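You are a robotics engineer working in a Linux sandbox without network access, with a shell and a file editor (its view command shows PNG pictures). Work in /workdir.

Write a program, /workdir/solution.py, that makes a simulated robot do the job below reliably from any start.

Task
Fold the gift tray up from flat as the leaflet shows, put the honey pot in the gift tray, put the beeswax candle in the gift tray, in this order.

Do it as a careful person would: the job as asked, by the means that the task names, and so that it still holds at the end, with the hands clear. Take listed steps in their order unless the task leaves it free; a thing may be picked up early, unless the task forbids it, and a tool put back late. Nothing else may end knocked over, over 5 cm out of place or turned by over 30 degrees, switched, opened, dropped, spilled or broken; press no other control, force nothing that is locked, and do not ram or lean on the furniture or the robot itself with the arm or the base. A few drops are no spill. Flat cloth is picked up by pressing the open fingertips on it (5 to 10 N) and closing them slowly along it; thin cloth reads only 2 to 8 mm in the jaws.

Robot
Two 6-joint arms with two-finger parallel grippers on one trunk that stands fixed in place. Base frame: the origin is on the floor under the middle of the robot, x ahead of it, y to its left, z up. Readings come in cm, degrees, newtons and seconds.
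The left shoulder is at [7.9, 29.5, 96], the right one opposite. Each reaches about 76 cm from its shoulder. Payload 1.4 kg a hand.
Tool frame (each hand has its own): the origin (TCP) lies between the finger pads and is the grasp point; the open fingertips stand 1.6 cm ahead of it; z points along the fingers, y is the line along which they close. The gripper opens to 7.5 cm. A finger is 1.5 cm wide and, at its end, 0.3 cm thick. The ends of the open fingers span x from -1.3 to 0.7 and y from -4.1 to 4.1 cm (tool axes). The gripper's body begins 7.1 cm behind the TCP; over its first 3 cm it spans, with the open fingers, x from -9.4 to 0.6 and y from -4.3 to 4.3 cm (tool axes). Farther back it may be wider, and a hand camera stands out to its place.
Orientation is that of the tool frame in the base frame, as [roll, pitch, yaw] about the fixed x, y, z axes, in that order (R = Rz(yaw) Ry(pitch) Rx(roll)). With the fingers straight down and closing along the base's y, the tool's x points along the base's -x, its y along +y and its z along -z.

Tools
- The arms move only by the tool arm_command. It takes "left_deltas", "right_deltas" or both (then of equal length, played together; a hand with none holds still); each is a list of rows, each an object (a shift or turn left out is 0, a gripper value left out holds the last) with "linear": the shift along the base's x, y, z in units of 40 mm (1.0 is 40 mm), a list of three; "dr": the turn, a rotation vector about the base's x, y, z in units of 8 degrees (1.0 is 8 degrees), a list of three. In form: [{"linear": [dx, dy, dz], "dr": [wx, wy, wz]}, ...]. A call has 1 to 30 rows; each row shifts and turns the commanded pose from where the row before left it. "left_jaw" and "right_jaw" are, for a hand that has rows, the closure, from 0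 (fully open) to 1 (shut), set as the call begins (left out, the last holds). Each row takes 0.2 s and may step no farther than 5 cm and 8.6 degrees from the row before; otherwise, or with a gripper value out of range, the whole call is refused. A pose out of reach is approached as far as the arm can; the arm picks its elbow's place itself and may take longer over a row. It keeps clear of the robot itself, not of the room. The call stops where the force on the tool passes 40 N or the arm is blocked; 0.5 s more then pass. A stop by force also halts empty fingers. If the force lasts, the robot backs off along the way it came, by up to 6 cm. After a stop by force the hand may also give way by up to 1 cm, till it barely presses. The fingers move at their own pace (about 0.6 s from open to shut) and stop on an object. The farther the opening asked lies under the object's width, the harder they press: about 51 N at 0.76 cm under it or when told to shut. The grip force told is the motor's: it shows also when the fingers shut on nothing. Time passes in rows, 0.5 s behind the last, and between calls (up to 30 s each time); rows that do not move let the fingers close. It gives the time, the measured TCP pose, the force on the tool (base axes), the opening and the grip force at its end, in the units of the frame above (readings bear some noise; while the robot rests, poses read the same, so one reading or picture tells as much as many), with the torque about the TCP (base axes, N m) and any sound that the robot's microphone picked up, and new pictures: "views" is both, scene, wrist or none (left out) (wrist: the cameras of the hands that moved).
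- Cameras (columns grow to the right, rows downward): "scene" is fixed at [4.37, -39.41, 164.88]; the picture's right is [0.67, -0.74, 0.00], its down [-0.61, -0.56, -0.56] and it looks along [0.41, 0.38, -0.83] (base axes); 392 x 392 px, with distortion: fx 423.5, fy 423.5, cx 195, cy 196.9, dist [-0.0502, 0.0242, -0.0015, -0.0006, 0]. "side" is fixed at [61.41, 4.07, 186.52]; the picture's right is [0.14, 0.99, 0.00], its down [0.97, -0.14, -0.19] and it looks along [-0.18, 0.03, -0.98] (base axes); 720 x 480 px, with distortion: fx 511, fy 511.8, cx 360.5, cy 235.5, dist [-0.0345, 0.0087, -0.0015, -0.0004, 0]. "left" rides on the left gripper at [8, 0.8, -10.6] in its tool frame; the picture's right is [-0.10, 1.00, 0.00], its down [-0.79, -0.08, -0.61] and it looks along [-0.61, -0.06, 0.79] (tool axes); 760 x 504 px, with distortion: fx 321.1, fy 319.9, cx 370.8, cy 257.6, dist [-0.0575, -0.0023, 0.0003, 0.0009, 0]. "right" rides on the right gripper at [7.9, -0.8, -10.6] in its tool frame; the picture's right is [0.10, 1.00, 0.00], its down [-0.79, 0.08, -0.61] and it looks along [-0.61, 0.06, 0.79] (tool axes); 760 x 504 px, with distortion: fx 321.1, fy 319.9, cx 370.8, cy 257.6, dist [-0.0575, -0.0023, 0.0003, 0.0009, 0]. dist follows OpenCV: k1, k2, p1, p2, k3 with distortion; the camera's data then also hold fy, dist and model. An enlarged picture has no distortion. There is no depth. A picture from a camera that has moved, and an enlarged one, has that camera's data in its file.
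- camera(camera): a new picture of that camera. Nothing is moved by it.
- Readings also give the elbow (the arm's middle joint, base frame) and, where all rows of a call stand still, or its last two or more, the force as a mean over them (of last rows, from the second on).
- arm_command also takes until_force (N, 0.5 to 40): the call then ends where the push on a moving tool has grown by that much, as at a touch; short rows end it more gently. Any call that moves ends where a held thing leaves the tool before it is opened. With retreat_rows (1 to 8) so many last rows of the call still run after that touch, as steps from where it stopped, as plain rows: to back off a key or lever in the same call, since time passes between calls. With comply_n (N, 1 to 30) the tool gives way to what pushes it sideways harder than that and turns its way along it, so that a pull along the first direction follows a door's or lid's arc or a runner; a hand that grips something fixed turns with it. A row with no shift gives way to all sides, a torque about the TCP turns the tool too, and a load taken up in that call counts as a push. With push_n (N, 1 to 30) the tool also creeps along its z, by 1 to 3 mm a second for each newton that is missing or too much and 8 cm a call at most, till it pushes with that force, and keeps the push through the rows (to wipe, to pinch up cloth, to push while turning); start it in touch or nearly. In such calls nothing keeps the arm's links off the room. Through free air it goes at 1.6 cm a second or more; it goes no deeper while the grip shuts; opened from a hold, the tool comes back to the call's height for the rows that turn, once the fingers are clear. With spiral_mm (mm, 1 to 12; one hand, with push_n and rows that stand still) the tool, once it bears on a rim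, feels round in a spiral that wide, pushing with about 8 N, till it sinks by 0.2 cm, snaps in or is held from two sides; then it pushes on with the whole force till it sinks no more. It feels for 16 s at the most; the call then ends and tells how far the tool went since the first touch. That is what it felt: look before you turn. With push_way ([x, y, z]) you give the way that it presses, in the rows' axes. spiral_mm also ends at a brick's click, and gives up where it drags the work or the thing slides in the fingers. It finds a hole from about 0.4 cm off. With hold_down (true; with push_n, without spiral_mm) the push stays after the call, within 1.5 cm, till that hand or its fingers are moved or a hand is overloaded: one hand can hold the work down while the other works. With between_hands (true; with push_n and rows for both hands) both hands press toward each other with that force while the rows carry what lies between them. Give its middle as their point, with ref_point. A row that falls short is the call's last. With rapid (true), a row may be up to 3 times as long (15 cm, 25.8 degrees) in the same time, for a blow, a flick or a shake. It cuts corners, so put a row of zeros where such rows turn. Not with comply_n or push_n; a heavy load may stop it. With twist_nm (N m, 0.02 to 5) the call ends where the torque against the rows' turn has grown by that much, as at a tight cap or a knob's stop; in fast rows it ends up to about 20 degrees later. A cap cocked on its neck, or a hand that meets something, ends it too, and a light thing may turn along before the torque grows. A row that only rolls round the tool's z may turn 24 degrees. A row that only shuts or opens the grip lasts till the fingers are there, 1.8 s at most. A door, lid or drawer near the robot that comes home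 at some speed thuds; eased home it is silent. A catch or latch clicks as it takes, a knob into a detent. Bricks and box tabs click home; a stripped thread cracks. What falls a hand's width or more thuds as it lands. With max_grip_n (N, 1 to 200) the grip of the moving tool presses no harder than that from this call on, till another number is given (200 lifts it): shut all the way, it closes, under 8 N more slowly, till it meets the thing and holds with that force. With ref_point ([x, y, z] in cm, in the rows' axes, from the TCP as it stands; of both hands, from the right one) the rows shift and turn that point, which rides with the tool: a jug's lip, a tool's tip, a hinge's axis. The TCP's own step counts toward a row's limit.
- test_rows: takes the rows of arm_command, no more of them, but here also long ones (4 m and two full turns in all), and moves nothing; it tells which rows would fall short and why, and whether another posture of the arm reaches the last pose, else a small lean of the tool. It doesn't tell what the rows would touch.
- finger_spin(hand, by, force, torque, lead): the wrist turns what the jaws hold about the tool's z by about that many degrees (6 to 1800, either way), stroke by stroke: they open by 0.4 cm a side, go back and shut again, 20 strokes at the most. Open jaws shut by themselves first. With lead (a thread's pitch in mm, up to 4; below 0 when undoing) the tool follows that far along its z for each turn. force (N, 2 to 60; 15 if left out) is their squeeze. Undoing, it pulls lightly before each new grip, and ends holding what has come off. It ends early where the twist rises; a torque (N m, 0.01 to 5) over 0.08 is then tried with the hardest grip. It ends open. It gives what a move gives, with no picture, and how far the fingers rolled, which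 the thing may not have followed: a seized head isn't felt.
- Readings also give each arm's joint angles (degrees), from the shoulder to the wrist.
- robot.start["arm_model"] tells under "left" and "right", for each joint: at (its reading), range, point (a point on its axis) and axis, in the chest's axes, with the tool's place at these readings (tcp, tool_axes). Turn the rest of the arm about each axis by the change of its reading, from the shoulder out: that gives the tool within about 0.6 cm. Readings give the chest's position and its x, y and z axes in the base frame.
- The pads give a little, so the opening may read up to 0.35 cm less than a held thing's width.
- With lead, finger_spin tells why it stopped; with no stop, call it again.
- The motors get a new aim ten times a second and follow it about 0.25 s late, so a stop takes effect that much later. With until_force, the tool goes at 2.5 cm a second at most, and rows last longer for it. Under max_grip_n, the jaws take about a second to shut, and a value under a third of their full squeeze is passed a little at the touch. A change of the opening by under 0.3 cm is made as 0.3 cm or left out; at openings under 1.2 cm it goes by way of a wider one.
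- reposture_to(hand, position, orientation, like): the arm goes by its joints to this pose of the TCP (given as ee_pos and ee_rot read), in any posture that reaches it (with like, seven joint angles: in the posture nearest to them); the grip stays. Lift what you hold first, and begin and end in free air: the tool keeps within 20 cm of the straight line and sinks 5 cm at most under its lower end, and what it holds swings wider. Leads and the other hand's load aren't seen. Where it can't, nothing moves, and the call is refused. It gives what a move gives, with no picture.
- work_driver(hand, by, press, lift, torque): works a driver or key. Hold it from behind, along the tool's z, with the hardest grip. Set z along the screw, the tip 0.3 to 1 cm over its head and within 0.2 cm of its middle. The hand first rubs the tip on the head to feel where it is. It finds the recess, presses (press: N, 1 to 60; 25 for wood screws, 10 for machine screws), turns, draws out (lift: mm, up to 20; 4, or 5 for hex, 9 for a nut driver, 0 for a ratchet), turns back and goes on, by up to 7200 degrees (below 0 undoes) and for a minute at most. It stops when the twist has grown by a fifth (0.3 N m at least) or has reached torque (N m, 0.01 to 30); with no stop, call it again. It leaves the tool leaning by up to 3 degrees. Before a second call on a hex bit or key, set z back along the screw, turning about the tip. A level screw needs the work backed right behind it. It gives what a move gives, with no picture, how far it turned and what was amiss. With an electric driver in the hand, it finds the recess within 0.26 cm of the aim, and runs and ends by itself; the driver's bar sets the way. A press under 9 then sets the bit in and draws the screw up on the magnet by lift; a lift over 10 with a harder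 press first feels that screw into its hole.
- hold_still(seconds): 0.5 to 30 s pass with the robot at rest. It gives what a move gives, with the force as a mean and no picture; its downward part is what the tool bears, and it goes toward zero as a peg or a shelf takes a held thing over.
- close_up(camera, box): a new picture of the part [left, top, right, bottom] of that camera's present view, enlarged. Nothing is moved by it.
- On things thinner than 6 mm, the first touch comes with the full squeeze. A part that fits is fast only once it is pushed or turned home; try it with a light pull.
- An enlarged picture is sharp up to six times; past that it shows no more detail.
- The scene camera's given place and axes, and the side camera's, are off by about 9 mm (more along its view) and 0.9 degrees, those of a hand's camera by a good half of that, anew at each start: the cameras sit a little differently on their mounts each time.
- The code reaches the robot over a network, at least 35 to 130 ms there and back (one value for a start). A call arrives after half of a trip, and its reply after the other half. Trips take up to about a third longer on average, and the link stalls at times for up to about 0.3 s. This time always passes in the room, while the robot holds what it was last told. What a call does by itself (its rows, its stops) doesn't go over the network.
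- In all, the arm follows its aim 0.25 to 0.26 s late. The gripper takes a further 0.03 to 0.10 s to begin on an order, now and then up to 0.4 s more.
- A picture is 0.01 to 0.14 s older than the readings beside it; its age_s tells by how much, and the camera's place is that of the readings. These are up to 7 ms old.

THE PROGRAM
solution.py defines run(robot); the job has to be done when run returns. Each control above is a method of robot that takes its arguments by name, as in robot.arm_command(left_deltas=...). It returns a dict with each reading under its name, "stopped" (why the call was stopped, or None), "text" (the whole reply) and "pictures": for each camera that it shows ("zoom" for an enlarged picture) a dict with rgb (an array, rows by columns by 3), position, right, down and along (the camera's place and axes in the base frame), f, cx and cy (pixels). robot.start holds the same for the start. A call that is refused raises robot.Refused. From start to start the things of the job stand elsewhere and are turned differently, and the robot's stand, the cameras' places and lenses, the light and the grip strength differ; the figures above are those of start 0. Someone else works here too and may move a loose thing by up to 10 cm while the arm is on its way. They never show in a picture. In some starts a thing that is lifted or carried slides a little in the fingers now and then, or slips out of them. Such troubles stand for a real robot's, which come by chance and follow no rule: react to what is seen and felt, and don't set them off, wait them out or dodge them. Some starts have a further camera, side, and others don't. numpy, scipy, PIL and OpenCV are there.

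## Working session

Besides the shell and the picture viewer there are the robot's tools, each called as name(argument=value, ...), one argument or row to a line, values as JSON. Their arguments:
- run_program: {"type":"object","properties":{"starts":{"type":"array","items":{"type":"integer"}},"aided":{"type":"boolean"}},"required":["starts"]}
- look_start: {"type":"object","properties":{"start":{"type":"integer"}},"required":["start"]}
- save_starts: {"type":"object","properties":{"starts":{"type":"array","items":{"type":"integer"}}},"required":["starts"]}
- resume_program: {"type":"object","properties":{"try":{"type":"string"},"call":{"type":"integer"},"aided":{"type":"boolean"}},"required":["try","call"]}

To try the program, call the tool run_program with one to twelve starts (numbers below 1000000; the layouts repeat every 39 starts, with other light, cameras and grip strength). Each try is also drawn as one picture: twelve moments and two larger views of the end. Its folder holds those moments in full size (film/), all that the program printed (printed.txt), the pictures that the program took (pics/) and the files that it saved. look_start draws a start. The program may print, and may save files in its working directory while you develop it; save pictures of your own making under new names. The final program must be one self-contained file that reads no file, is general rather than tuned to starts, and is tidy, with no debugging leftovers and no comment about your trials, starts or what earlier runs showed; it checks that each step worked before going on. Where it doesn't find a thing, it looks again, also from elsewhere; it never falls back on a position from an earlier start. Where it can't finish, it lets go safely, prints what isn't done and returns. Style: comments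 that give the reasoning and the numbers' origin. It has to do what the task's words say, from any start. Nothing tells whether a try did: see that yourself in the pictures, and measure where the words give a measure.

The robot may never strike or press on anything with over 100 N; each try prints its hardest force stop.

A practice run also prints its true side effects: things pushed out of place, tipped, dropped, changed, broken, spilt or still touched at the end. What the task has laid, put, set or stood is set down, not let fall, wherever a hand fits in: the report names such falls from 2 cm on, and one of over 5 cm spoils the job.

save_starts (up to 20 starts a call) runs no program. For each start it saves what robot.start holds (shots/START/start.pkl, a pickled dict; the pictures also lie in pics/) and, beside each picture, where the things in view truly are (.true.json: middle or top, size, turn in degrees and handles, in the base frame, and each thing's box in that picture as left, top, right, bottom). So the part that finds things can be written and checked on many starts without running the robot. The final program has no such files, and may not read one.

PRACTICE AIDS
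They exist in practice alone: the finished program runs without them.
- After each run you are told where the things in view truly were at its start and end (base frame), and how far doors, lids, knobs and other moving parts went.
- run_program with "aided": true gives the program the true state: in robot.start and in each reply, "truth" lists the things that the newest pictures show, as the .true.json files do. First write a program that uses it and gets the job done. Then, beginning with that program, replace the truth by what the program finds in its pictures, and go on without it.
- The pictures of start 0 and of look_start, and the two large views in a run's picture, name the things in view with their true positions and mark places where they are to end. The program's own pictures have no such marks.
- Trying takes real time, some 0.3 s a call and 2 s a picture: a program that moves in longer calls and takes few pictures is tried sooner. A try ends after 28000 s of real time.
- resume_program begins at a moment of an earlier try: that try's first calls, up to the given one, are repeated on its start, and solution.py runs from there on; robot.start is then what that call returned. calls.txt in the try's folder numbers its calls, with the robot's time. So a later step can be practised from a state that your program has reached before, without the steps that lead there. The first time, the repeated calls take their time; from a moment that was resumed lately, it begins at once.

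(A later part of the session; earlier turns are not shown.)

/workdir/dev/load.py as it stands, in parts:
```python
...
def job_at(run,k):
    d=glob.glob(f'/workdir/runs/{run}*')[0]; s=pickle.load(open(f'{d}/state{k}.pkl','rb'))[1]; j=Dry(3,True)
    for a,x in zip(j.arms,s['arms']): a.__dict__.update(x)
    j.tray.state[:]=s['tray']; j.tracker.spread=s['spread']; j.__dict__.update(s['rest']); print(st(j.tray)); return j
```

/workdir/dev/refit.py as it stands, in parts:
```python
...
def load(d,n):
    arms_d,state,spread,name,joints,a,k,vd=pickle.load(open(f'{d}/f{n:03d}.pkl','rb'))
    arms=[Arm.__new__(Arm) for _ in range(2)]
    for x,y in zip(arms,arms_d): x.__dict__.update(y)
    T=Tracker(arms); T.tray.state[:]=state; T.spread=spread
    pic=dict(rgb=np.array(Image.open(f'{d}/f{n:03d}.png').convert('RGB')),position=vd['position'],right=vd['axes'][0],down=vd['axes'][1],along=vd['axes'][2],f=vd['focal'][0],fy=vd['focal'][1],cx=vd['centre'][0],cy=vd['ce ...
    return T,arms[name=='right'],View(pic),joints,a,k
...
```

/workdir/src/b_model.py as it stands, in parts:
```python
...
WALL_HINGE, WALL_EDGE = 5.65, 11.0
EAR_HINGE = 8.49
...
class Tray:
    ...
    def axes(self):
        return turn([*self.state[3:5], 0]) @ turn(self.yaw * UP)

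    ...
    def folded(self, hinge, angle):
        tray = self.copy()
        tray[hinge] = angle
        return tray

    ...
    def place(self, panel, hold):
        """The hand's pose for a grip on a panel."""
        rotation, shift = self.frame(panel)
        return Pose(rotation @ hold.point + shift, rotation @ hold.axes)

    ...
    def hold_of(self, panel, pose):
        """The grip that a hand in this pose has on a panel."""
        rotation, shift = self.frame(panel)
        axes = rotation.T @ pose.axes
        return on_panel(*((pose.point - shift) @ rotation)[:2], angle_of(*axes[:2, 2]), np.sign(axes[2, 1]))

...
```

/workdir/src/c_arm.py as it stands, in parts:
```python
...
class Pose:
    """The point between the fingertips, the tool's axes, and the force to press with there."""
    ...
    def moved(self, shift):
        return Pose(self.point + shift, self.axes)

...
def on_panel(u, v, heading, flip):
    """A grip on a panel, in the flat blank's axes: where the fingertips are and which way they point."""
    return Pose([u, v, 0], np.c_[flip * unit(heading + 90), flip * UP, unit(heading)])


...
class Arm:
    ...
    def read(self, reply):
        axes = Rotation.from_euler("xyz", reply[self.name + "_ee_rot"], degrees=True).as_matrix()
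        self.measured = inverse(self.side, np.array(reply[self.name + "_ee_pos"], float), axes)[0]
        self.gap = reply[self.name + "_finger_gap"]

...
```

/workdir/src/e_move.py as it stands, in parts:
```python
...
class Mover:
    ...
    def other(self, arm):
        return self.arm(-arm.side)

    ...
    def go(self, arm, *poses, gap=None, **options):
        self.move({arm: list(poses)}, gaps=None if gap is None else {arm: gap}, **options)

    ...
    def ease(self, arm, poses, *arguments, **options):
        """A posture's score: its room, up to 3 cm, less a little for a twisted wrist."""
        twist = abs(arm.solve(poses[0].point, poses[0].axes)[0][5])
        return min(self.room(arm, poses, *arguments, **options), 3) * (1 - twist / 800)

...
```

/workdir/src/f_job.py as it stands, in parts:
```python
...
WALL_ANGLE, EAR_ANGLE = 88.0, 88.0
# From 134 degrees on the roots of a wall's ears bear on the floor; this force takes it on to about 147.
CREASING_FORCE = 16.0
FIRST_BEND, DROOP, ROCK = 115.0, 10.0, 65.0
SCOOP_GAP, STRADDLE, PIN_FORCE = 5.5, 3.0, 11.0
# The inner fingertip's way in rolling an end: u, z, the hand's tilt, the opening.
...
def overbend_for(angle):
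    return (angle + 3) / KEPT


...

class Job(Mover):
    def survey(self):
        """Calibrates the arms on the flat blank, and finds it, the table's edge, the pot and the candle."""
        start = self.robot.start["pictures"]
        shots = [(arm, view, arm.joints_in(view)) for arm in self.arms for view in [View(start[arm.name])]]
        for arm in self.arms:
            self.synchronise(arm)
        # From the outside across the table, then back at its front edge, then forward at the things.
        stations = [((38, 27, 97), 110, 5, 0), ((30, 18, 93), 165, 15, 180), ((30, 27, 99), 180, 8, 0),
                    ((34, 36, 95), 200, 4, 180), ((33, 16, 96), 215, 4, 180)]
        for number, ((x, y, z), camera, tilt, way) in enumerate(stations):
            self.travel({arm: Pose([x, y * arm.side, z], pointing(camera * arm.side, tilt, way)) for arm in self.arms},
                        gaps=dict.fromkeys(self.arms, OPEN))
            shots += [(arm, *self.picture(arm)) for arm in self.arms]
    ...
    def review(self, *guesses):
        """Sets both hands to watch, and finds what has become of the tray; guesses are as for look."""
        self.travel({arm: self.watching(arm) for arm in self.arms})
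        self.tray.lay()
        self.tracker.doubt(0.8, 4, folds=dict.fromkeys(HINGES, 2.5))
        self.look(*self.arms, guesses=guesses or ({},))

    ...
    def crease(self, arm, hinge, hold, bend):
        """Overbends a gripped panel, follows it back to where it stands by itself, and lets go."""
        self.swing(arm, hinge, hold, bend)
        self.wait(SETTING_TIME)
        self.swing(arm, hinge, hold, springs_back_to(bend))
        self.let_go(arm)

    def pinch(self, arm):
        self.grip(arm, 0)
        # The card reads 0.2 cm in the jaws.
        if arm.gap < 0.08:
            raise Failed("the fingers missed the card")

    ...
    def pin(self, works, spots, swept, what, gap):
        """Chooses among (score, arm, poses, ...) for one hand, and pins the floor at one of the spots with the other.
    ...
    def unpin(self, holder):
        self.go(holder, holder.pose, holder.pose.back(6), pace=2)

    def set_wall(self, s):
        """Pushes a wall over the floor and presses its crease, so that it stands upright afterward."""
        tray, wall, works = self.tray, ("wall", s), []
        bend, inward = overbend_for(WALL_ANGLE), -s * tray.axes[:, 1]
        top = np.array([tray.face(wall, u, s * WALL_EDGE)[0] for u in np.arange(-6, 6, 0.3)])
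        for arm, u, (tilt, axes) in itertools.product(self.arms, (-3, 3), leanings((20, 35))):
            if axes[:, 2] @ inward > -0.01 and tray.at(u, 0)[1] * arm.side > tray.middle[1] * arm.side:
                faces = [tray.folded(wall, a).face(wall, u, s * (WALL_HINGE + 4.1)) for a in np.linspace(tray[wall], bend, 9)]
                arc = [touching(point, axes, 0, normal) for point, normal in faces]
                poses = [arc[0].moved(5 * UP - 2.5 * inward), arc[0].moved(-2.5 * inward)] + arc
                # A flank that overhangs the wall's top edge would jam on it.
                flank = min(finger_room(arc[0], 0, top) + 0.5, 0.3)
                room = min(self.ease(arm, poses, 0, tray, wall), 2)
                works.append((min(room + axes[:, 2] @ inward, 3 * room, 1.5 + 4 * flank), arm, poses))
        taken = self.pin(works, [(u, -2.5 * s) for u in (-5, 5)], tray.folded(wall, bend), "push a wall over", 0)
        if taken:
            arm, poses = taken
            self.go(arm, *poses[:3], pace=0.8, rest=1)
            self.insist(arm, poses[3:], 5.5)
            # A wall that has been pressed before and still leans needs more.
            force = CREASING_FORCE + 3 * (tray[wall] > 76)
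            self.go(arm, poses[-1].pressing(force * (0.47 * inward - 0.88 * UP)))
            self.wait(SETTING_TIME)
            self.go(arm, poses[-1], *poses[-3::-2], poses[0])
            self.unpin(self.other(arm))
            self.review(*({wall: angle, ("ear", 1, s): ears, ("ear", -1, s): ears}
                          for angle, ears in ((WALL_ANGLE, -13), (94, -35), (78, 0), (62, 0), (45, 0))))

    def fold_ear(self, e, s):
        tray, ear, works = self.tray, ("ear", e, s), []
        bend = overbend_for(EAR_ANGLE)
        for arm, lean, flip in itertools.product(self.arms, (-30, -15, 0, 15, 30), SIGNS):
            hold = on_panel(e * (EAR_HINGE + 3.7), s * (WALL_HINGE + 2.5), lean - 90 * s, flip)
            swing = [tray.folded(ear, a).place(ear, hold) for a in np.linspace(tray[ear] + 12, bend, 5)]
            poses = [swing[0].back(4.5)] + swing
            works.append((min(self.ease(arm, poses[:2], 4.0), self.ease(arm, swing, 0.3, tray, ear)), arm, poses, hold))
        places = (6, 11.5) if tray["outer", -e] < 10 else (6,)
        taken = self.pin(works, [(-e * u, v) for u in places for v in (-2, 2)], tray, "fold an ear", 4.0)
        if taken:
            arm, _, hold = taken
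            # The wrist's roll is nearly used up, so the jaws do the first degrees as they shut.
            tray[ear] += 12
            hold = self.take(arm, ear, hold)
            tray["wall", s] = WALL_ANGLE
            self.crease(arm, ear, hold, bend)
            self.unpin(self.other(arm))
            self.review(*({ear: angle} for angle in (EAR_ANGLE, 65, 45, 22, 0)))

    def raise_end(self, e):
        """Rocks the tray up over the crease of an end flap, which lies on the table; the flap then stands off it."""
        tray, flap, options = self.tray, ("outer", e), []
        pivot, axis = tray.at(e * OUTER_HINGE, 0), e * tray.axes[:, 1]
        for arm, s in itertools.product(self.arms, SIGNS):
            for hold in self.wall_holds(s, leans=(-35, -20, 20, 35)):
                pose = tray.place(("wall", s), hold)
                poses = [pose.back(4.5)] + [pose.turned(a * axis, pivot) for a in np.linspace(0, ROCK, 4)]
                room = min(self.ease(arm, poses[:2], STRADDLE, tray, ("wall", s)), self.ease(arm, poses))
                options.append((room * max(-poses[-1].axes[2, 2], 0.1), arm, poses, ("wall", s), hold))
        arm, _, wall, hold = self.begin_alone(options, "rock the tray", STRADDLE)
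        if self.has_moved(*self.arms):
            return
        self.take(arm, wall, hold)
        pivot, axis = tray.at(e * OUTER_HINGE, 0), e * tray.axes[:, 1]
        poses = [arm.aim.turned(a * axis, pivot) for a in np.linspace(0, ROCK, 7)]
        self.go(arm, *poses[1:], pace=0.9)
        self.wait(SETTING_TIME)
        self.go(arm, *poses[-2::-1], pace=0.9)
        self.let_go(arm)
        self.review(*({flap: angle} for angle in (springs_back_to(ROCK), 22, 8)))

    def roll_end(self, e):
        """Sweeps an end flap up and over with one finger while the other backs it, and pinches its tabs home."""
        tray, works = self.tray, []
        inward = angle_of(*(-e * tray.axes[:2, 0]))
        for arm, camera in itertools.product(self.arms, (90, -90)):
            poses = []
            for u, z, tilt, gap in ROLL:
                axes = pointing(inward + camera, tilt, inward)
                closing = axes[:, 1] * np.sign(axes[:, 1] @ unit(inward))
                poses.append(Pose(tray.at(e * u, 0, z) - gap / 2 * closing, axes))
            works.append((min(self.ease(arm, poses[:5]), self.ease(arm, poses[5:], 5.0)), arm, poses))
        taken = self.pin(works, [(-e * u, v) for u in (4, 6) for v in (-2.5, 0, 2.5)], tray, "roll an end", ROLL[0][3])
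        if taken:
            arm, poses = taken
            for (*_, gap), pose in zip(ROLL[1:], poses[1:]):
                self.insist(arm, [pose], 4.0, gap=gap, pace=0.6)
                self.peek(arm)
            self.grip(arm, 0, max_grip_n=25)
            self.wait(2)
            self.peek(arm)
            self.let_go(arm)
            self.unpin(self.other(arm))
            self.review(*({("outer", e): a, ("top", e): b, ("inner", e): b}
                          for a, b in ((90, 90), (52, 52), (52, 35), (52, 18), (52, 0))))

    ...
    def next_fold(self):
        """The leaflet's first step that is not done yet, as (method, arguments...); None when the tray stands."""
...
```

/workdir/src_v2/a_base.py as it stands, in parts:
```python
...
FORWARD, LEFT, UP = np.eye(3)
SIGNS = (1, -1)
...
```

```bash
cd /workdir && cat mk.py; cat dev/hook.py 2>/dev/null; ls dev; cat show.sh; cat last.sh; cat dry.sh; cat dev/dry.py; cat dev/load.py; cat dev/t1.py; cat mont.py; cat lg.py
```

```text
import sys,glob,pickle,base64,zlib
# mk.py final | mk.py K1 [run K0]: builds solution.py
s=''.join(open(f).read() for f in sorted(glob.glob('src/*.py')))
if sys.argv[1]!='final':
    state,k0,n0='',0,0
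    if len(sys.argv)>2:
        d=glob.glob(f'runs/{sys.argv[2]}*')[0]; k0=int(sys.argv[3]); b=open(f'{d}/state{k0}.pkl','rb').read(); n0=pickle.loads(b)[0]
        state=base64.b64encode(zlib.compress(b)).decode(); print('resume',d[5:],'call',n0)
    s+=open('dev/truth.py').read()+f'STATE={state!r}\nK0={k0}\nK1={sys.argv[1]}\nN0={n0}\n'+open('dev/hook.py').read()
import os
if os.environ.get("X"): s+=open("dev/"+os.environ["X"]+".py").read()
open('solution.py','w').write(s); compile(s,'solution.py','exec')

# ======== development hook
import pickle,time,traceback,base64,zlib
from PIL import Image
OUT=open('out.txt','w'); LOG=[]
def say(*a): print(*a,file=OUT,flush=True)
class Proxy:
    def __init__(s,robot): s._r=robot; s.start=robot.start; s.Refused=robot.Refused; s.n=N0; s.truth=robot.start.get('truth'); s.clock=robot.start.get('clock',0); s.log('start',{},robot.start)
    def log(s,name,kw,r):
        d={k:v for k,v in r.items() if k!='pictures'}
        d['cams']={c:{a:b for a,b in p.items() if a!='rgb'} for c,p in r.get('pictures',{}).items()}
        for c,p in r.get('pictures',{}).items(): Image.fromarray(p['rgb']).save(f'p{s.n:03d}_{c}.png',compress_level=1)
        d['call']=name; d['kw']=kw; d['n']=s.n; s.last=r
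        if r.get('pictures') and 'truth' in r: s.truth=r['truth']
        s.clock=r.get('clock',s.clock); LOG.append(d)
        with open('log.pkl','ab') as f: pickle.dump(d,f)
    def __getattr__(s,name):
        def f(**kw):
            try: r=getattr(s._r,name)(**kw)
            except s.Refused as e: say('REFUSED',name,e); raise
            s.n+=1; s.log(name,kw,r)
            if name=='test_rows' and 'short' in r['text']: say('   test',r['text'][:8],r['text'][r['text'].find('('):][:90])
            x=[f'{k}={v}' for k,v in r.items() if ('reach' in k or 'sound' in k or k=='stopped') and v]
            if x: say('   !!',s.n,x)
            return r
        return f
def st(t):
    f=lambda k:'/'.join('%d'%round(t[h]) if t[h]==t[h] else '?' for h in HINGES if h[0] in k)
    s=t.state; return (f'({s[0]:.1f},{s[1]:.1f},{s[2]-74:.1f}) l{np.round(s[3])+0:.0f},{np.round(s[4])+0:.0f} y{s[5]:.1f} W{f("wall")} E{f("ear")} O{f(("outer","top","inner"))}').replace(' E0/0/0/0','').replace(' O0/0/0/0/0/0','').replace(' l0,0','').replace(' W0/0','')
def install(job):
    P=job.robot; fit0=Tracker.fit; move0=Mover.move; choose0=Mover.choose
    def fit(self,arm,view,joints,*a,**k):
        pre=pickle.dumps(([x.__dict__ for x in self.arms],self.tray.state,self.spread,arm.name,joints,a,k,{x:y for x,y in view.__dict__.items() if np.size(y)<20}))
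        ok=fit0(self,arm,view,joints,*a,**k); fit.n+=1
        open(f'f{fit.n:03d}.pkl','wb').write(pre); Image.fromarray(view.rgb).save(f'f{fit.n:03d}.png',compress_level=1)
        Image.fromarray(draw(view,self.tray)).save(f'o{fit.n:03d}.jpg',quality=85)
        T=st(true_tray(P.truth,self.tray)) if P.truth else ''
        say(f'{P.n} fit{fit.n}',arm.name[0],'ok' if ok else 'BAD','%d/%d m%.0f'%(self.quality[1],self.quality[0],self.quality[2]),st(self.tray),*(['| T',T] if T!=fit.T else [])); fit.T=T
        return ok
    fit.n=0; fit.T=''; Tracker.fit=fit
    def move(self,paths,*a,**k):
        try: return move0(self,paths,*a,**k)
        finally:
            who=traceback.extract_stack(limit=6); who=[w for w in who[:-1] if w.name not in('go','grip','travel','pinch')][-1]
            for arm in {**paths,**(k.get('gaps') or {})}:
                e=inverse(arm.side,*arm.sent)[0]-arm.measured
                say(f'{P.n} t{P.clock:.0f} {who.name}:{who.lineno}',arm.name[0],','.join('%.1f'%x for x in arm.aim.point-[0,0,74]),'off',','.join('%.1f'%x for x in arm.pose.point-arm.aim.point),'%.0f°'%length(turn_vector(arm.pose.axes@arm.aim.axes.T)),'gap',arm.gap,*(['F',np.round(arm.force)] if arm.force.any() else []))
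                with open('lag.pkl','ab') as f: pickle.dump((arm.name,arm.planned,arm.way,e,arm.force,k.get('pace',1),k.get('rest',0),who.name,who.lineno),f)
    Mover.move=move
    def choose(self,options,what,*a,**k):
        options=list(options); r=choose0(self,options,what,*a,**k); sc=[o[0] for o in options if o[1] is r[0]]
        say('   choose',what,len(options),'best %.1f took %.1f'%(max(o[0] for o in options),sc[0]),[x for x in r[1:] if isinstance(x,(tuple,int,float))],*[f'{arm.name[0]} cam{angle_of(*p[-1].axes[:2,0]):.0f} tilt{np.degrees(np.arccos(-p[-1].axes[2,2])):.0f} way{angle_of(*p[-1].axes[:2,2]):.0f}' for arm,p in r[0].items()]); return r
    Mover.choose=choose
    def peek(self,arm):
        self.robot.camera(camera=self.other(arm).name)
        ends=[self.tray.local(arm.pose.point+k*arm.gap/2*arm.pose.axes[:,1]) for k in (1,-1)]
        say('   peek',P.n,'tips',*['%.1f,%.1f,%.1f'%tuple(x) for x in sorted(ends,key=lambda x:abs(x[0]))],st(true_tray(P.truth,self.tray)).replace('nan','?') if P.truth else '')
    Mover.peek=peek
def checkpoint(job,k):
    d={a:b for a,b in job.__dict__.items() if a!='robot'}
    open(f'state{k}.pkl','wb').write(pickle.dumps((job.robot.n,flat(d)))); say(f'=== step {k} call {job.robot.n} t{job.robot.clock:.0f}')
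def flat(d):
    T=d['tracker']; r={k:v for k,v in d.items() if k not in('arms','tracker','tray')}
    return dict(rest=r,arms=[a.__dict__ for a in d['arms']],tray=T.tray.state,spread=T.spread)
def run(robot):
    P=Proxy(robot)
    if STATE:
        s=pickle.loads(zlib.decompress(base64.b64decode(STATE)))[1]; job=Job.__new__(Job); job.robot=P; job.arms=[Arm.__new__(Arm) for _ in range(2)]
        for a,d in zip(job.arms,s['arms']): a.__dict__.update(d)
        job.tracker=Tracker(job.arms); job.tray=job.tracker.tray; job.tray.state[:]=s['tray']; job.tracker.spread=s['spread']; job.__dict__.update(s['rest'])
    else: job=Job(P)
    install(job)
    try:
        for k in range(K0,K1):
            checkpoint(job,k)
            if k==0: job.survey(); say('edge',job.edge,job.things); continue
            step=job.next_fold()
            if not step: break
            say('>>>',step[0].__name__,[x for x in step[1:] if isinstance(x,int)]); step[0](*step[1:]); say('<<<',st(job.tray),'| T',st(true_tray(P.truth,job.tray)) if P.truth else '')
        else: checkpoint(job,k+1)
        print('reached the end of step',k)
    except Exception as e:
        say(traceback.format_exc()); print('FAILED in step',k,e)
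cam.py
dry.py
e1.py
e10.py
e11.py
e12.py
e13.py
e2.py
e3.py
e4.py
e5.py
e6.py
e7.py
e8.py
e9.py
hook.py
imp.py
kin.py
lib0.py
load.py
probe.py
refit.py
t1.py
tfit.py
truth.py
w_ear.py
why.py
x1.py
x2.py
#!/bin/bash
# show.sh n [filter-out regex]: the out.txt of the last n runs from a step on
for d in $(/workdir/last.sh ${1:-1}); do echo "## $d"; sed -n "/=== step ${2:-0} /,\$p" $d/out.txt | grep -v -E "${3:-survey:}" | grep -v -E '^\s+(~|\^|File "solution.py", line [0-9]+, in (run|move)$)' | cut -c1-${4:-190}; done
#!/bin/bash
ls -d /workdir/runs/* | sort -t/ -k4 -n | tail -${1:-1}
#!/bin/bash
cd /workdir; python3 dev/dry.py ${1:-30} $(seq 0 2 38) > /tmp/a & python3 dev/dry.py ${1:-30} $(seq 1 2 37) > /tmp/b; wait; cat /tmp/a /tmp/b | sort -n | sed -E 's/no posture was found to//; s/, (.)[a-z]* / \1/g' | cut -c1-200
# dry run of the planning on all layouts: the tray does what the program expects
exec(open('/workdir/dev/tfit.py').read())
import traceback
LAY=np.load('/workdir/layouts.npy')
class Dry(Job):
    def __init__(s,k,verbose):
        class R: start=pickle.load(open(f'/workdir/shots/{k}/start.pkl','rb'))
        Job.__init__(s,R); s.k=k; s.log=[]; s.verbose=verbose; s.rows=0
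        _,edge,dx,y,yaw,px,py,cx,cy,*_=LAY[k]; s.edge=edge
        s.tray.state[[0,1,5]]=edge+dx,y,wrap(yaw,180)
        s.things={'honey pot':np.array([edge+px,py,74]),'beeswax candle':np.array([edge+cx,cy,74])}
        rng=np.random.default_rng(k+SEED)
        for a in s.arms: a.error[6:12]=rng.normal(size=6)*[1,1,1,1.5,1.5,2]*0.8
        s.park(*s.arms)
    def call(s,control,**kw):
        for a in s.arms:
            a.measured=a.planned.copy()
            if a.name+'_jaw' in kw: a.gap=max(0.2,7.5*(1-kw[a.name+'_jaw']))
        s.rows+=max([len(v) for k,v in kw.items() if 'deltas' in k]+[0])+2.5+5*kw.get('seconds',0)
        return {'stopped':None}
    def look(s,*a,guesses=({},),**k):
        s.looks=getattr(s,'looks',0)+len(a)
        for h,x in guesses[0].items(): s.tray[h]=x
        return []
    def picture(s,arm): pass
    def peek(s,arm): pass
    def allowed(s,paths): return True
    def choose(s,options,what,*a,**k):
        options=list(options); t=time.time()
        r=Job.choose(s,options,what,*a,**k); best=max(o[0] for o in options)
        s.log.append('%s %.1f'%(what.split()[0],best))
        if s.verbose: print('   ',what,len(options),'%.1f'%best,[x for x in r[1:] if isinstance(x,(tuple,int,float))],*[f'{arm.name[0]} {p[-1].point} cam{angle_of(*p[-1].axes[:2,0]):.0f} tilt{np.degrees(np.arccos(-p[-1].axes[2,2])):.0f} way{angle_of(*p[-1].axes[:2,2]):.0f}' for arm,p in r[0].items()])
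        return r
SEED=0
if __name__=='__main__':
    k1=int(sys.argv[1]); ks=[int(x) for x in sys.argv[2:]] or range(39)
    for k in ks:
        t=time.time(); j=Dry(k,len(ks)<3)
        try:
            for _ in range(k1):
                step=j.next_fold()
                if not step: break
                step[0](*step[1:])
            r='ok'
        except Failed as e:
            r='FAILED '+str(e)
            if len(ks)<3: traceback.print_exc()
        print(k,'e%.0f'%j.edge,'(%.0f,%.0f)'%tuple(j.tray.middle[:2]),r,'|',', '.join(j.log),'| %.0fs cpu %.0fs'%(j.rows*0.2,time.time()-t),flush=True)
# exec this: job_at(run,k) gives a Dry job in the state of a checkpoint
import sys; _a=sys.argv; __n=__name__; __name__='x'; exec(open('/workdir/dev/dry.py').read()); __name__=__n
h=open('/workdir/dev/hook.py').read(); exec(h[h.index('def st(t)'):h.index('def install')])
np.set_printoptions(precision=1,suppress=True,linewidth=200)
def job_at(run,k):
    d=glob.glob(f'/workdir/runs/{run}*')[0]; s=pickle.load(open(f'{d}/state{k}.pkl','rb'))[1]; j=Dry(3,True)
    for a,x in zip(j.arms,s['arms']): a.__dict__.update(x)
    j.tray.state[:]=s['tray']; j.tracker.spread=s['spread']; j.__dict__.update(s['rest']); print(st(j.tray)); return j
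exec(open('/workdir/dev/load.py').read())
self=job_at('037',16); e,s=-1,1; tray=self.tray; ear=('ear',e,s); bend=148
for arm, lean, flip in itertools.product(self.arms[1:], (-30, -15, 0, 15, 30), SIGNS):
    hold = on_panel(e * (EAR_HINGE + 3.7), s * (WALL_HINGE + 2.5), lean - 90 * s, flip)
    swing = [tray.folded(ear, a).place(ear, hold) for a in np.linspace(tray[ear] + 12, bend, 5)]
    poses = [swing[0].back(4.5)] + swing
    self.ease(arm, poses[:2], 4.0); a=np.array(self.rooms); self.ease(arm, swing, 0.3, tray, ear)
    print(arm.name,lean,flip,a,np.array(self.rooms),arm.solve(swing[0].point,swing[0].axes)[0],arm.solve(swing[-1].point,swing[-1].axes)[0])
import sys,glob
from PIL import Image, ImageDraw
# usage: mont.py run cols scale names...
d=sys.argv[1]
if d=='last': d=sorted(glob.glob('runs/*'),key=lambda s:int(s.split('/')[1].split('_')[0]))[-1]
elif not d.startswith('runs'): d=glob.glob(f'runs/{int(d):03d}_*')[0]
cols=int(sys.argv[2]); sc=float(sys.argv[3]); fs=[]
for n in sys.argv[4:]: fs+=sorted(glob.glob(f'{d}/{n}*.png')+glob.glob(f'{d}/{n}*.jpg'))
ims=[Image.open(f).convert('RGB') for f in fs]
W=int(max(i.width for i in ims)*sc);H=int(max(i.height for i in ims)*sc)
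m=Image.new('RGB',(W*min(cols,len(ims)),H*((len(ims)+cols-1)//cols)))
for k,(i,f) in enumerate(zip(ims,fs)):
    s=min(W/i.width,H/i.height); i=i.resize((int(i.width*s),int(i.height*s)),Image.LANCZOS); ImageDraw.Draw(i).text((3,3),f.split('/')[-1],fill=(255,0,0)); m.paste(i,((k%cols)*W,(k//cols)*H))
m.save('v.png'); print(m.size)
import pickle,sys,glob
def many(f):
    with open(f,'rb') as h:
        while True:
            try: yield pickle.load(h)
            except EOFError: return
d=glob.glob(f'/workdir/runs/{sys.argv[1]}*')[0]; keys=sys.argv[4:]
for r in many(d+'/log.pkl'):
    if int(sys.argv[2])<=r['n']<=int(sys.argv[3]): print(r['n'],r['call'],*[r.get(k) for k in keys])
```

View /workdir/start0/pics/000_side.png

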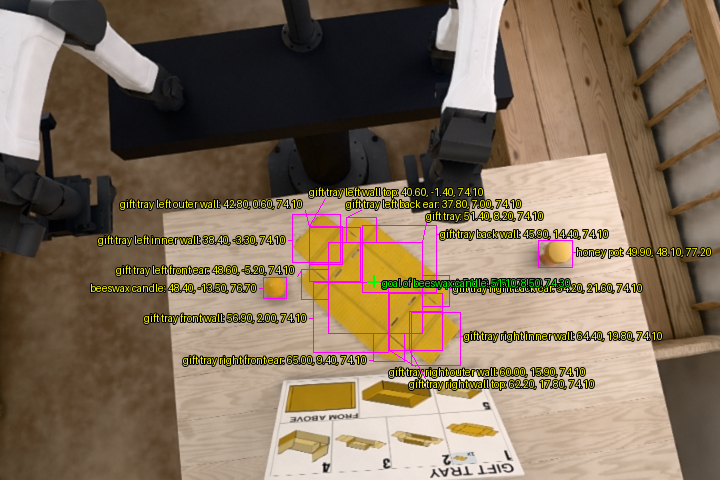

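```bash
cd /workdir && cat dev/truth.py; ls runs | tail -20; ./show.sh 1 12 'withdraw|review:|let_go|press:|pin:| fit[0-9]+ |insist:|swing|take:|set_wall:|raise_end:|begin_al' 170
```

```text
np.set_printoptions(precision=2,suppress=True,linewidth=220)
TN={('wall',-1):'front wall',('wall',1):'back wall'}
for e,en in((-1,'left'),(1,'right')):
    for s,sn in((-1,'front'),(1,'back')): TN['ear',e,s]=f'{en} {sn} ear'
    TN['outer',e]=f'{en} outer wall'; TN['top',e]=f'{en} wall top'; TN['inner',e]=f'{en} inner wall'
def true_tray(truth,like=None):
    """truth as a Tray; with like, in that tray's sense of u (nan where unseen)"""
    T={t['name'].replace('gift tray ',''):t for t in truth}
    g=T.get('gift tray',{'centre':[np.nan]*3,'yaw':np.nan,'tilt':np.nan})
    tr=Tray(np.r_[g['centre'][:2],g['centre'][2]-0.1,g['tilt'],0,g['yaw'],np.full(12,np.nan)]); f=1
    if like is not None:
        votes=[]
        for h,n in TN.items():
            if n in T and h[0] in('wall','outer'):
                l=like.local(np.array(T[n]['pivot'])); votes.append(np.sign(l[1 if h[0]=='wall' else 0])*h[1])
        if (abs(wrap(g['yaw']-like.yaw))>90 if 'gift tray' in T else sum(votes)<0): f=-1; tr.state[5]=wrap(tr.yaw+180)
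    for h,n in TN.items():
        if n in T: tr[(h[0],)+tuple(f*x for x in h[1:])]=T[n]['now']
    return tr
def draw(view,tray,reach=3):
    im=view.rgb.copy(); us,fo,px,nm,sd=match_edges(view,tray,reach)
    P=view.project(edge_points(tray,sd)[0])
    for p,u,f in zip(P,us,fo):
        if u: cv2.circle(im,(int(round(p[0])),int(round(p[1]))),1,(0,255,0) if f else (255,0,0),-1)
    return im
020_start2
020_start24
021_start2
021_start24
022_start3
023_start3
024_start3
025_start3
026_start3
027_start3
028_start3
029_start3
030_start3
031_start3
032_start3
033_start3
034_start3
035_start3
036_start3
037_start3
## /workdir/runs/037_start3
=== step 12 call 235 t321
>>> set_wall [-1]
   choose push a wall over 1254 best 2.8 took 2.8 [] r cam180 tilt35 way90 l cam-135 tilt14 way-45
<<< (35.1,0.1,-0.0) y87.5 W79/91 E-1/-3/-40/-40 O-1/1/0/0/0/1 | T (33.9,-0.4,0.0) y87.0 W80/93 E-1/-1/-40/-40
=== step 13 call 258 t359
>>> set_wall [1]
   test right ha (row 7: the arm would meet the robot's body; short by 0.7 cm and 0.0 degrees; another post
   test right ha (row 8: the arm would meet the robot's body; short by 0.8 cm and 0.0 degrees; another post
   choose push a wall over 660 best 2.1 took 2.0 [] l cam-135 tilt35 way-45 r cam-90 tilt28 way90
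<<< (35.2,0.1,-0.0) y87.5 W88/92 E-15/-15/-40/-41 O-1/1/0/-1/0/1 | T (34.0,-0.4,0.0) y86.0 W88/93 E-16/-16/-40/-40
=== step 14 call 283 t402
>>> fold_ear [1, 1]
   choose fold an ear 625 best 1.9 took 1.9 [] l cam120 tilt14 way113 r cam135 tilt28 way45
<<< (35.2,0.2,-0.0) y87.9 W88/92 E83/-15/-40/-41 O-1/1/0/0/0/1 | T (33.9,-0.3,0.1) y87.0 W88/93 E86/-16/-39/-40
=== step 15 call 301 t439
>>> fold_ear [1, -1]
   choose fold an ear 723 best 2.4 took 2.4 [] l cam-123 tilt31 way54 r cam180 tilt28 way90
<<< (35.2,0.3,-0.0) y87.6 W87/87 E84/-15/85/-41 O-1/2/0/-1/0/1 | T (33.9,-0.3,0.1) y87.0 W88/89 E86/-16/86/-40
=== step 16 call 320 t480
>>> fold_ear [-1, 1]
   test left han (row 3: the arm would meet the other arm; short by 1.8 cm and 8.0 degrees; no clear postur
   test left han (row 3: the arm would meet the other arm; short by 3.5 cm and 15.0 degrees; no clear postu
   choose fold an ear 196 best 1.6 took 1.2 [] l cam-124 tilt3 way-4 r cam-131 tilt28 way0
   !! 324 ['stopped=stopped in row 9 (left hand): the arm was blocked (arm near the other arm); the commanded pose is now the measured one']
Traceback (most recent call last):
  File "solution.py", line 1358, in fold_ear
    taken = self.pin(works, [(-e * u, v) for u in places for v in (-2, 2)], tray, "fold an ear", 4.0)
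  File "solution.py", line 1309, in pin
    self.travel({arm: poses[0] for arm, poses in paths.items()}, gaps={worker: gap, holder: 0})
  File "solution.py", line 872, in travel
    self.move(self.routes(goals, height), pace=3.5, gaps=gaps, rest=1)
<run_path>.Failed: a move ended early (stopped in row 9 (left hand): the arm was blocked (arm near the other arm); the commanded pose is now the measured one)
```

```bash
cd /workdir && python3 - <<'E'
import re
p='src/f_job.py'; s=open(p).read()
s=s.replace("CREASING_FORCE = 16.0","CREASING_FORCE = 15.0")
s=s.replace('''            force = CREASING_FORCE + 3 * (tray[wall] > 76)
''','''            force = CREASING_FORCE + 1.5 * self.presses[s]
            self.presses[s] += 1
''')
a=s.index("    def fold_ear"); b=s.index("    def raise_end")
s=s[:a]+'''    def arm_at(self, e):
        """The arm on the side of this end of the crosswise tray."""
        return self.arm(e * self.tray.axes[1, 0])

    def fold_ear(self, e, s):
        """Grips an ear from above and swings it in across the end."""
        tray, arm, ear, works = self.tray, self.arm_at(e), ("ear", e, s), []
        # The whole swing is more than the wrist can roll, so one finger pushes the ear as far as 20 degrees.
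        angles = np.linspace(max(tray[ear], 20), overbend_for(EAR_ANGLE), 5)
        for lean, flip in itertools.product((-30, -15, 0, 15, 30), SIGNS):
            hold = on_panel(e * (EAR_HINGE + 3.7), s * (WALL_HINGE + 2.5), lean - 90 * s, flip)
            swing = [tray.folded(ear, a).place(ear, hold) for a in angles]
            astride = Pose(tray.place(ear, hold).point, swing[0].axes)
            poses = [astride.moved(4.5 * UP), astride] + swing
            works.append((min(self.ease(arm, poses[:2], EAR_GAP, tray), self.ease(arm, swing, 0.3, tray, ear)),
                          arm, poses, hold))
        places = (6, 11.5) if tray["outer", -e] < 10 else (6,)
        taken = self.pin(works, [(-e * u, v) for u in places for v in (-2, 2)], tray, "fold an ear", EAR_GAP)
        if taken:
            _, poses, hold = taken
            self.go(arm, *poses[:3])
            self.pinch(arm)
            tray[ear] = angles[0]
            hold = tray.hold_of(ear, arm.pose)
            tray["wall", s] = WALL_ANGLE
            self.crease(arm, ear, hold, angles[-1])
            self.unpin(self.other(arm))
            self.review(*({ear: angle} for angle in (EAR_ANGLE, 65, 45, 22, 0)))

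'''+s[b:]
s=s.replace("SCOOP_GAP, STRADDLE, PIN_FORCE = 5.5, 3.0, 11.0","SCOOP_GAP, EAR_GAP, STRADDLE, PIN_FORCE = 5.5, 5.0, 3.0, 11.0")
s=s.replace('''class Job(Mover):
''','''class Job(Mover):
    def __init__(self, robot):
        super().__init__(robot)
        self.presses = dict.fromkeys(SIGNS, 0)

''')
s=s.replace('''        for arm, camera in itertools.product(self.arms, (90, -90)):
            poses = []''','''        for arm, camera in itertools.product([self.arm_at(e)], (90, -90)):
            poses = []''')
open(p,'w').write(s)
p='dev/hook.py'; s=open(p).read()
s=s.replace("job=Job.__new__(Job); job.robot=P;","job=Job.__new__(Job); job.robot=P; job.presses={1:0,-1:0};")
open(p,'w').write(s)
E
cat > dev/t1.py <<'E'
exec(open('/workdir/dev/load.py').read())
j=job_at('037',16)
for _ in range(8):
    step=j.next_fold()
    if not step: break
    print(step[0].__name__,step[1:]); step[0](*step[1:])
E
head -c 600 dev/tfit.py; python3 mk.py 18 037 16 && python3 dev/t1.py
```

```text
import pickle,sys,glob,copy,time,json
from PIL import Image
for n in sorted(glob.glob('/workdir/src/*.py')): exec(compile(open(n).read(),n,'exec'))
exec(open('/workdir/dev/truth.py').read())
def loadpic(d,L,n,c):
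    pic=dict(L[n]['cams'][c]); pic['rgb']=np.array(Image.open(f'/workdir/runs/{d}/p{n:03d}_{c}.png').convert('RGB')); return pic
resume 037_start3 call 320
(35.2,0.3,-0.0) y87.6 W87/87 E84/-15/85/-41 O-1/2/0/-1/0/1
fold_ear (-1, 1)
    fold an ear 570 2.8 [] r [31.2 -4.9 76.7] cam-125 tilt14 way-116 l [37.  11.5 74.6] cam176 tilt28 way-135
fold_ear (-1, -1)
    fold an ear 573 2.4 [] r [38.8 -5.2 76.7] cam121 tilt29 way-65 l [37.7 11.4 74.4] cam180 tilt28 way-90
raise_end (1,)
    rock the tray 96 2.1 [('wall', 1)] l [29.8  9.1 80.3] cam89 tilt45 way-90 r [ 34.2 -20.1 103.6] cam167 tilt32 way86
raise_end (-1,)
    rock the tray 96 2.0 [('wall', 1)] r [29.1 -8.  80.3] cam-93 tilt45 way85 l [ 34.2  20.7 103.6] cam-166 tilt28 way-80
roll_end (1,)
    roll an end 259 1.2 [] l [35.5  8.5 76.5] cam178 tilt0 way0 r [33.2 -3.4 74.6] cam176 tilt28 way45
roll_end (-1,)
    roll an end 228 1.2 [] r [34.8 -7.9 76.5] cam178 tilt0 way0 l [33.6  4.2 74.6] cam-176 tilt28 way-45
```

```bash
cd /workdir && python3 mk.py 21 037 16
```

```text
resume 037_start3 call 320
```

resume_program(
  try="037_start3",
  call=320,
  aided=true,
)

```text
start 3: the program ran to its end; ended at 651 s after 104 calls; force stops 0; side effects: none; picture: runs/038_start3/film.png
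truly, at the start (base frame, cm): gift tray middle [39.7, -2.0, 74.1], turned 68.0 degrees; honey pot middle [46.1, 36.5, 77.2], turned -99.0 degrees; gift tray inside top [39.3, -1.9, 74.3], turned 68.0 degrees; beeswax candle middle [44.3, -27.4, 76.7], turned -88.0 degrees; gift tray right back ear middle [36.1, 11.2, 74.1], turned to -0.0 degrees (shut 90.0, open 0.0); gift tray back wall middle [32.0, 1.0, 74.1], turned to -0.0 degrees (shut 90.0, open 0.0); gift tray right outer wall middle [43.9, 8.7, 74.1], turned to 0.0 degrees (shut 90.0, open 0.0); gift tray right wall top middle [45.0, 11.4, 74.1], turned to -0.0 degrees (shut 90.0, open 0.0); gift tray right inner wall middle [46.1, 14.2, 74.1], turned to -0.0 degrees (shut 90.0, open 0.0); gift tray right front ear middle [51.3, 5.1, 74.1], turned to -0.0 degrees (shut 90.0, open 0.0); gift tray left back ear middle [28.0, -9.2, 74.1], turned to 0.0 degrees (shut 90.0, open 0.0); gift tray front wall middle [47.4, -5.1, 74.1], turned to -0.0 degrees (shut 90.0, open 0.0); gift tray left outer wall middle [35.4, -12.7, 74.1], turned to 0.0 degrees (shut 90.0, open 0.0); gift tray left wall top middle [34.3, -15.5, 74.1], turned to -0.0 degrees (shut 90.0, open 0.0); gift tray left front ear middle [43.2, -15.2, 74.1], turned to -0.0 degrees (shut 90.0, open 0.0); gift tray left inner wall middle [33.2, -18.2, 74.1], turned to -0.0 degrees (shut 90.0, open 0.0)
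truly, at the end (base frame, cm): gift tray middle [33.7, -0.7, 74.1], turned 85.0 degrees; honey pot middle [46.1, 36.5, 77.2], turned -99.0 degrees; gift tray inside top [33.3, -0.7, 74.3], turned 85.0 degrees; beeswax candle middle [44.3, -27.4, 76.7], turned -88.0 degrees; gift tray right inner wall middle [34.6, 9.2, 80.6], turned to 35.7 degrees (shut 90.0, open 0.0); gift tray left inner wall middle [32.2, -16.7, 78.8], turned to 1.3 degrees (shut 90.0, open 0.0); gift tray right wall top middle [34.8, 11.3, 78.6], turned to 54.4 degrees (shut 90.0, open 0.0); gift tray left wall top middle [32.5, -14.3, 77.1], turned to 1.2 degrees (shut 90.0, open 0.0); gift tray left back ear middle [29.5, -9.2, 76.8], turned to 81.8 degrees (shut 90.0, open 0.0); gift tray left front ear middle [36.2, -9.7, 76.8], turned to 84.9 degrees (shut 90.0, open 0.0); gift tray right back ear middle [31.2, 8.2, 76.8], turned to 86.1 degrees (shut 90.0, open 0.0); gift tray right outer wall middle [34.7, 9.7, 76.2], turned to 51.4 degrees (shut 90.0, open 0.0); gift tray left outer wall middle [32.7, -11.8, 75.6], turned to 31.7 degrees (shut 90.0, open 0.0); gift tray right front ear middle [37.8, 7.6, 76.8], turned to 85.5 degrees (shut 90.0, open 0.0); gift tray back wall middle [27.9, -0.2, 76.8], turned to 86.0 degrees (shut 90.0, open 0.0); gift tray front wall middle [39.5, -1.2, 76.8], turned to 87.6 degrees (shut 90.0, open 0.0)
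truly, parts that move: gift tray right back ear turns from 90 (shut) to 0 (open) degrees: -0 at the start, -38.4 to 148.3 on the way, 86.1 at the end; gift tray back wall turns from 90 (shut) to 0 (open) degrees: -0 at the start, -0 to 149.4 on the way, 86 at the end; gift tray right outer wall turns from 90 (shut) to 0 (open) degrees: 0 at the start, 0 to 90.6 on the way, 51.4 at the end; gift tray right wall top turns from 90 (shut) to 0 (open) degrees: -0 at the start, -0 to 99.1 on the way, 54.4 at the end; gift tray right inner wall turns from 90 (shut) to 0 (open) degrees: -0 at the start, -0 to 66.8 on the way, 35.7 at the end; gift tray right front ear turns from 90 (shut) to 0 (open) degrees: -0 at the start, -75 to 147.5 on the way, 85.5 at the end; gift tray left back ear turns from 90 (shut) to 0 (open) degrees: 0 at the start, -38.4 to 147.4 on the way, 81.8 at the end; gift tray front wall turns from 90 (shut) to 0 (open) degrees: -0 at the start, -0 to 159.9 on the way, 87.6 at the end
reached the end of step 20
```

```bash
cd /workdir && ./show.sh 1 16 'withdraw|review:|let_go|press:|pin:| fit[0-9]+ |swing|take:|set_wall:|raise_end:|begin_al' 170
```

```text
## /workdir/runs/038_start3
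=== step 16 call 320 t480
>>> fold_ear [-1, 1]
   choose fold an ear 570 best 2.8 took 2.8 [] r cam-125 tilt14 way-116 l cam176 tilt28 way-135
328 t493 fold_ear:1374 r 30.1,-11.5,2.7 off -0.3,0.2,-0.0 0° gap 5.04
329 t494 fold_ear:1375 r 30.1,-11.5,2.7 off -0.5,0.0,-0.1 1° gap 0.2
<<< (34.9,0.1,-0.0) y86.6 W88/87 E84/85/85/-41 O-1/2/0/0/0/1 | T (33.6,-0.4,0.1) y86.0 W88/89 E86/86/85/-39
=== step 17 call 338 t514
>>> fold_ear [-1, -1]
   choose fold an ear 570 best 2.3 took 2.3 [] r cam120 tilt28 way-66 l cam180 tilt28 way-90
346 t529 fold_ear:1374 r 38.7,-12.1,2.7 off -0.1,-0.4,-0.2 1° gap 5.02
347 t530 fold_ear:1375 r 38.7,-12.1,2.7 off -0.2,-0.4,-0.3 1° gap 0.22
<<< (34.8,0.1,-0.0) y86.3 W88/87 E83/86/84/84 O0/2/0/0/0/1 | T (33.5,-0.5,0.1) y85.0 W88/89 E86/86/85/86
=== step 18 call 356 t551
>>> raise_end [1]
   choose rock the tray 96 best 2.0 took 2.0 [('wall', 1)] l cam87 tilt45 way-91 r cam167 tilt32 way86
<<< (35.0,-0.1,-0.0) y86.2 W87/87 E84/86/85/83 O31/2/1/0/0/1 | T (33.7,-0.8,0.0) y85.0 W87/88 E85/86/85/86 O31/1/1/0/0/0
=== step 19 call 370 t580
>>> raise_end [-1]
   choose rock the tray 96 best 2.1 took 2.1 [('wall', 1)] r cam-95 tilt45 way82 l cam-167 tilt32 way-86
<<< (35.0,-0.1,0.0) y85.5 W86/86 E84/86/85/83 O30/3/2/32/1/2 | T (33.7,-0.6,0.0) y85.0 W86/88 E85/85/85/85 O31/1/1/32/1/1
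=== step 20 call 384 t608
>>> roll_end [1]
   choose roll an end 276 best 1.3 took 1.3 [] l cam176 tilt0 way0 r cam131 tilt28 way0
392 t622 insist:842 l 36.4,19.6,4.8 off -0.0,-0.0,-0.0 0° gap 0.0 F [ 0. -0.  0.]
   peek 393 tips 19.5,0.0,4.8 19.5,0.0,4.8 (33.7,-0.6,0.0) y85.0 W86/88 E85/84/85/85 O31/1/1/32/1/1
394 t624 insist:842 l 36.2,17.1,5.3 off -0.2,0.9,-0.2 2° gap 0.0 F [0. 0. 0.]
   peek 395 tips 17.9,0.3,5.1 17.9,0.3,5.1 (33.7,-0.6,0.0) y85.0 W86/88 E85/84/85/85 O32/1/1/32/1/1
396 t626 insist:842 l 36.1,15.1,6.8 off -0.0,0.6,-0.0 2° gap 0.0 F [ 0. -1.  0.]
   peek 397 tips 15.6,0.1,6.8 15.6,0.1,6.8 (33.8,-0.6,0.0) y85.0 W86/88 E85/84/85/85 O46/4/4/32/1/1
398 t627 insist:842 l 35.9,13.1,7.5 off -0.1,0.2,0.7 1° gap 0.0 F [ 1. -2.  0.]
   peek 399 tips 13.2,0.1,8.2 13.2,0.1,8.2 (33.8,-0.6,0.0) y85.0 W86/88 E85/84/86/85 O57/8/8/32/1/1
400 t628 insist:842 l 35.9,13.0,6.6 off 0.5,-0.1,0.0 1° gap 4.99 F [ 1. -2. -0.]
   peek 401 tips 10.4,-0.5,7.5 15.1,-0.5,5.7 (33.8,-0.6,0.0) y85.0 W85/88 E87/84/88/85 O76/5/4/32/1/1
402 t630 insist:842 l 35.8,11.5,6.6 off 0.4,-0.2,0.0 1° gap 4.99 F [ 0. -2. -1.]
   peek 403 tips 8.9,-0.4,7.5 13.5,-0.4,5.6 (33.8,-0.6,0.0) y85.0 W85/88 E89/84/89/85 O88/4/4/32/1/1
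404 t632 insist:842 l 35.6,9.1,6.3 off 0.4,0.6,-0.1 1° gap 4.97 F [-1. -2. -1.]
   peek 405 tips 7.2,-0.4,7.0 11.9,-0.4,5.3 (33.8,-0.6,0.0) y85.0 W85/88 E90/84/90/85 O91/36/10/32/1/1
406 t633 insist:842 l 35.5,7.2,5.1 off -0.2,-0.5,0.3 1° gap 5.02 F [-1. -3. -0.]
   peek 407 tips 4.2,0.1,6.3 8.8,0.2,4.4 (33.8,-0.6,0.0) y85.0 W85/88 E90/84/90/85 O90/72/9/32/1/1
408 t635 insist:842 l 35.5,7.1,3.9 off -0.2,-0.5,0.5 2° gap 4.51 F [-1. -2. -1.]
   peek 409 tips 4.2,0.2,5.0 8.6,0.2,3.9 (33.8,-0.6,0.0) y85.0 W85/88 E90/84/90/85 O90/90/9/32/1/1
410 t636 insist:842 l 35.5,7.3,2.9 off -0.2,-0.4,0.6 1° gap 3.94 F [-1. -1. -2.]
   peek 411 tips 4.7,0.2,3.6 8.7,0.2,3.3 (33.8,-0.6,0.0) y85.0 W86/88 E90/84/90/85 O90/99/23/32/1/1
412 t637 insist:842 l 35.6,7.9,2.5 off -0.2,-0.4,0.4 1° gap 2.75 F [-0. -1. -2.]
   peek 413 tips 5.9,0.2,3.0 8.7,0.2,2.9 (33.8,-0.6,0.0) y85.0 W86/88 E90/84/90/85 O90/99/45/32/1/1
414 t638 insist:842 l 35.6,8.4,2.5 off -0.0,-0.3,0.4 0° gap 1.94 F [ 0. -0. -3.]
   peek 415 tips 7.0,-0.0,2.9 8.9,-0.0,2.9 (33.8,-0.6,0.0) y85.0 W86/88 E90/84/90/85 O90/98/60/32/1/1
416 t640 roll_end:1422 l 35.6,8.4,2.5 off -0.0,-0.2,0.4 1° gap 1.83 F [ 0. -0. -3.]
   peek 418 tips 7.1,0.0,2.9 8.9,0.0,2.9 (33.8,-0.6,0.0) y85.0 W86/88 E89/84/90/85 O89/94/67/32/1/1
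<<< (35.0,-0.3,-0.0) y85.7 W86/86 E83/85/86/84 O49/46/45/31/1/2 | T (33.7,-0.7,0.0) y85.0 W86/88 E86/82/86/85 O51/54/36/32/1/1
=== step 21 call 424 t651
```

```bash
cd /workdir && python3 - <<'E'
from PIL import Image
import glob
ims=[Image.open(glob.glob(f'runs/038_start3/p{n}_*.png')[0]) for n in (411,413,415,418)]
print(ims[0].size)
m=Image.new('RGB',(1520,1008))
for k,i in enumerate(ims): m.paste(i,((k%2)*760,(k//2)*504))
m.save('v.png')
E
python3 lg.py 038 414 418 left_force left_finger_force left_finger_gap left_wrist_torque
```

```text
(760, 504)
414 arm_command [2.5, -3.5, 4.4] 11.3 1.94 [0.0, 0.12, 0.1]
415 camera None None None None
416 arm_command [3.3, -3.0, 4.4] 22.5 1.83 [-0.29, 0.13, 0.11]
417 hold_still [4.4, -2.5, 4.7] 21.4 1.8 [-0.3, 0.17, 0.13]
418 camera None None None None
```

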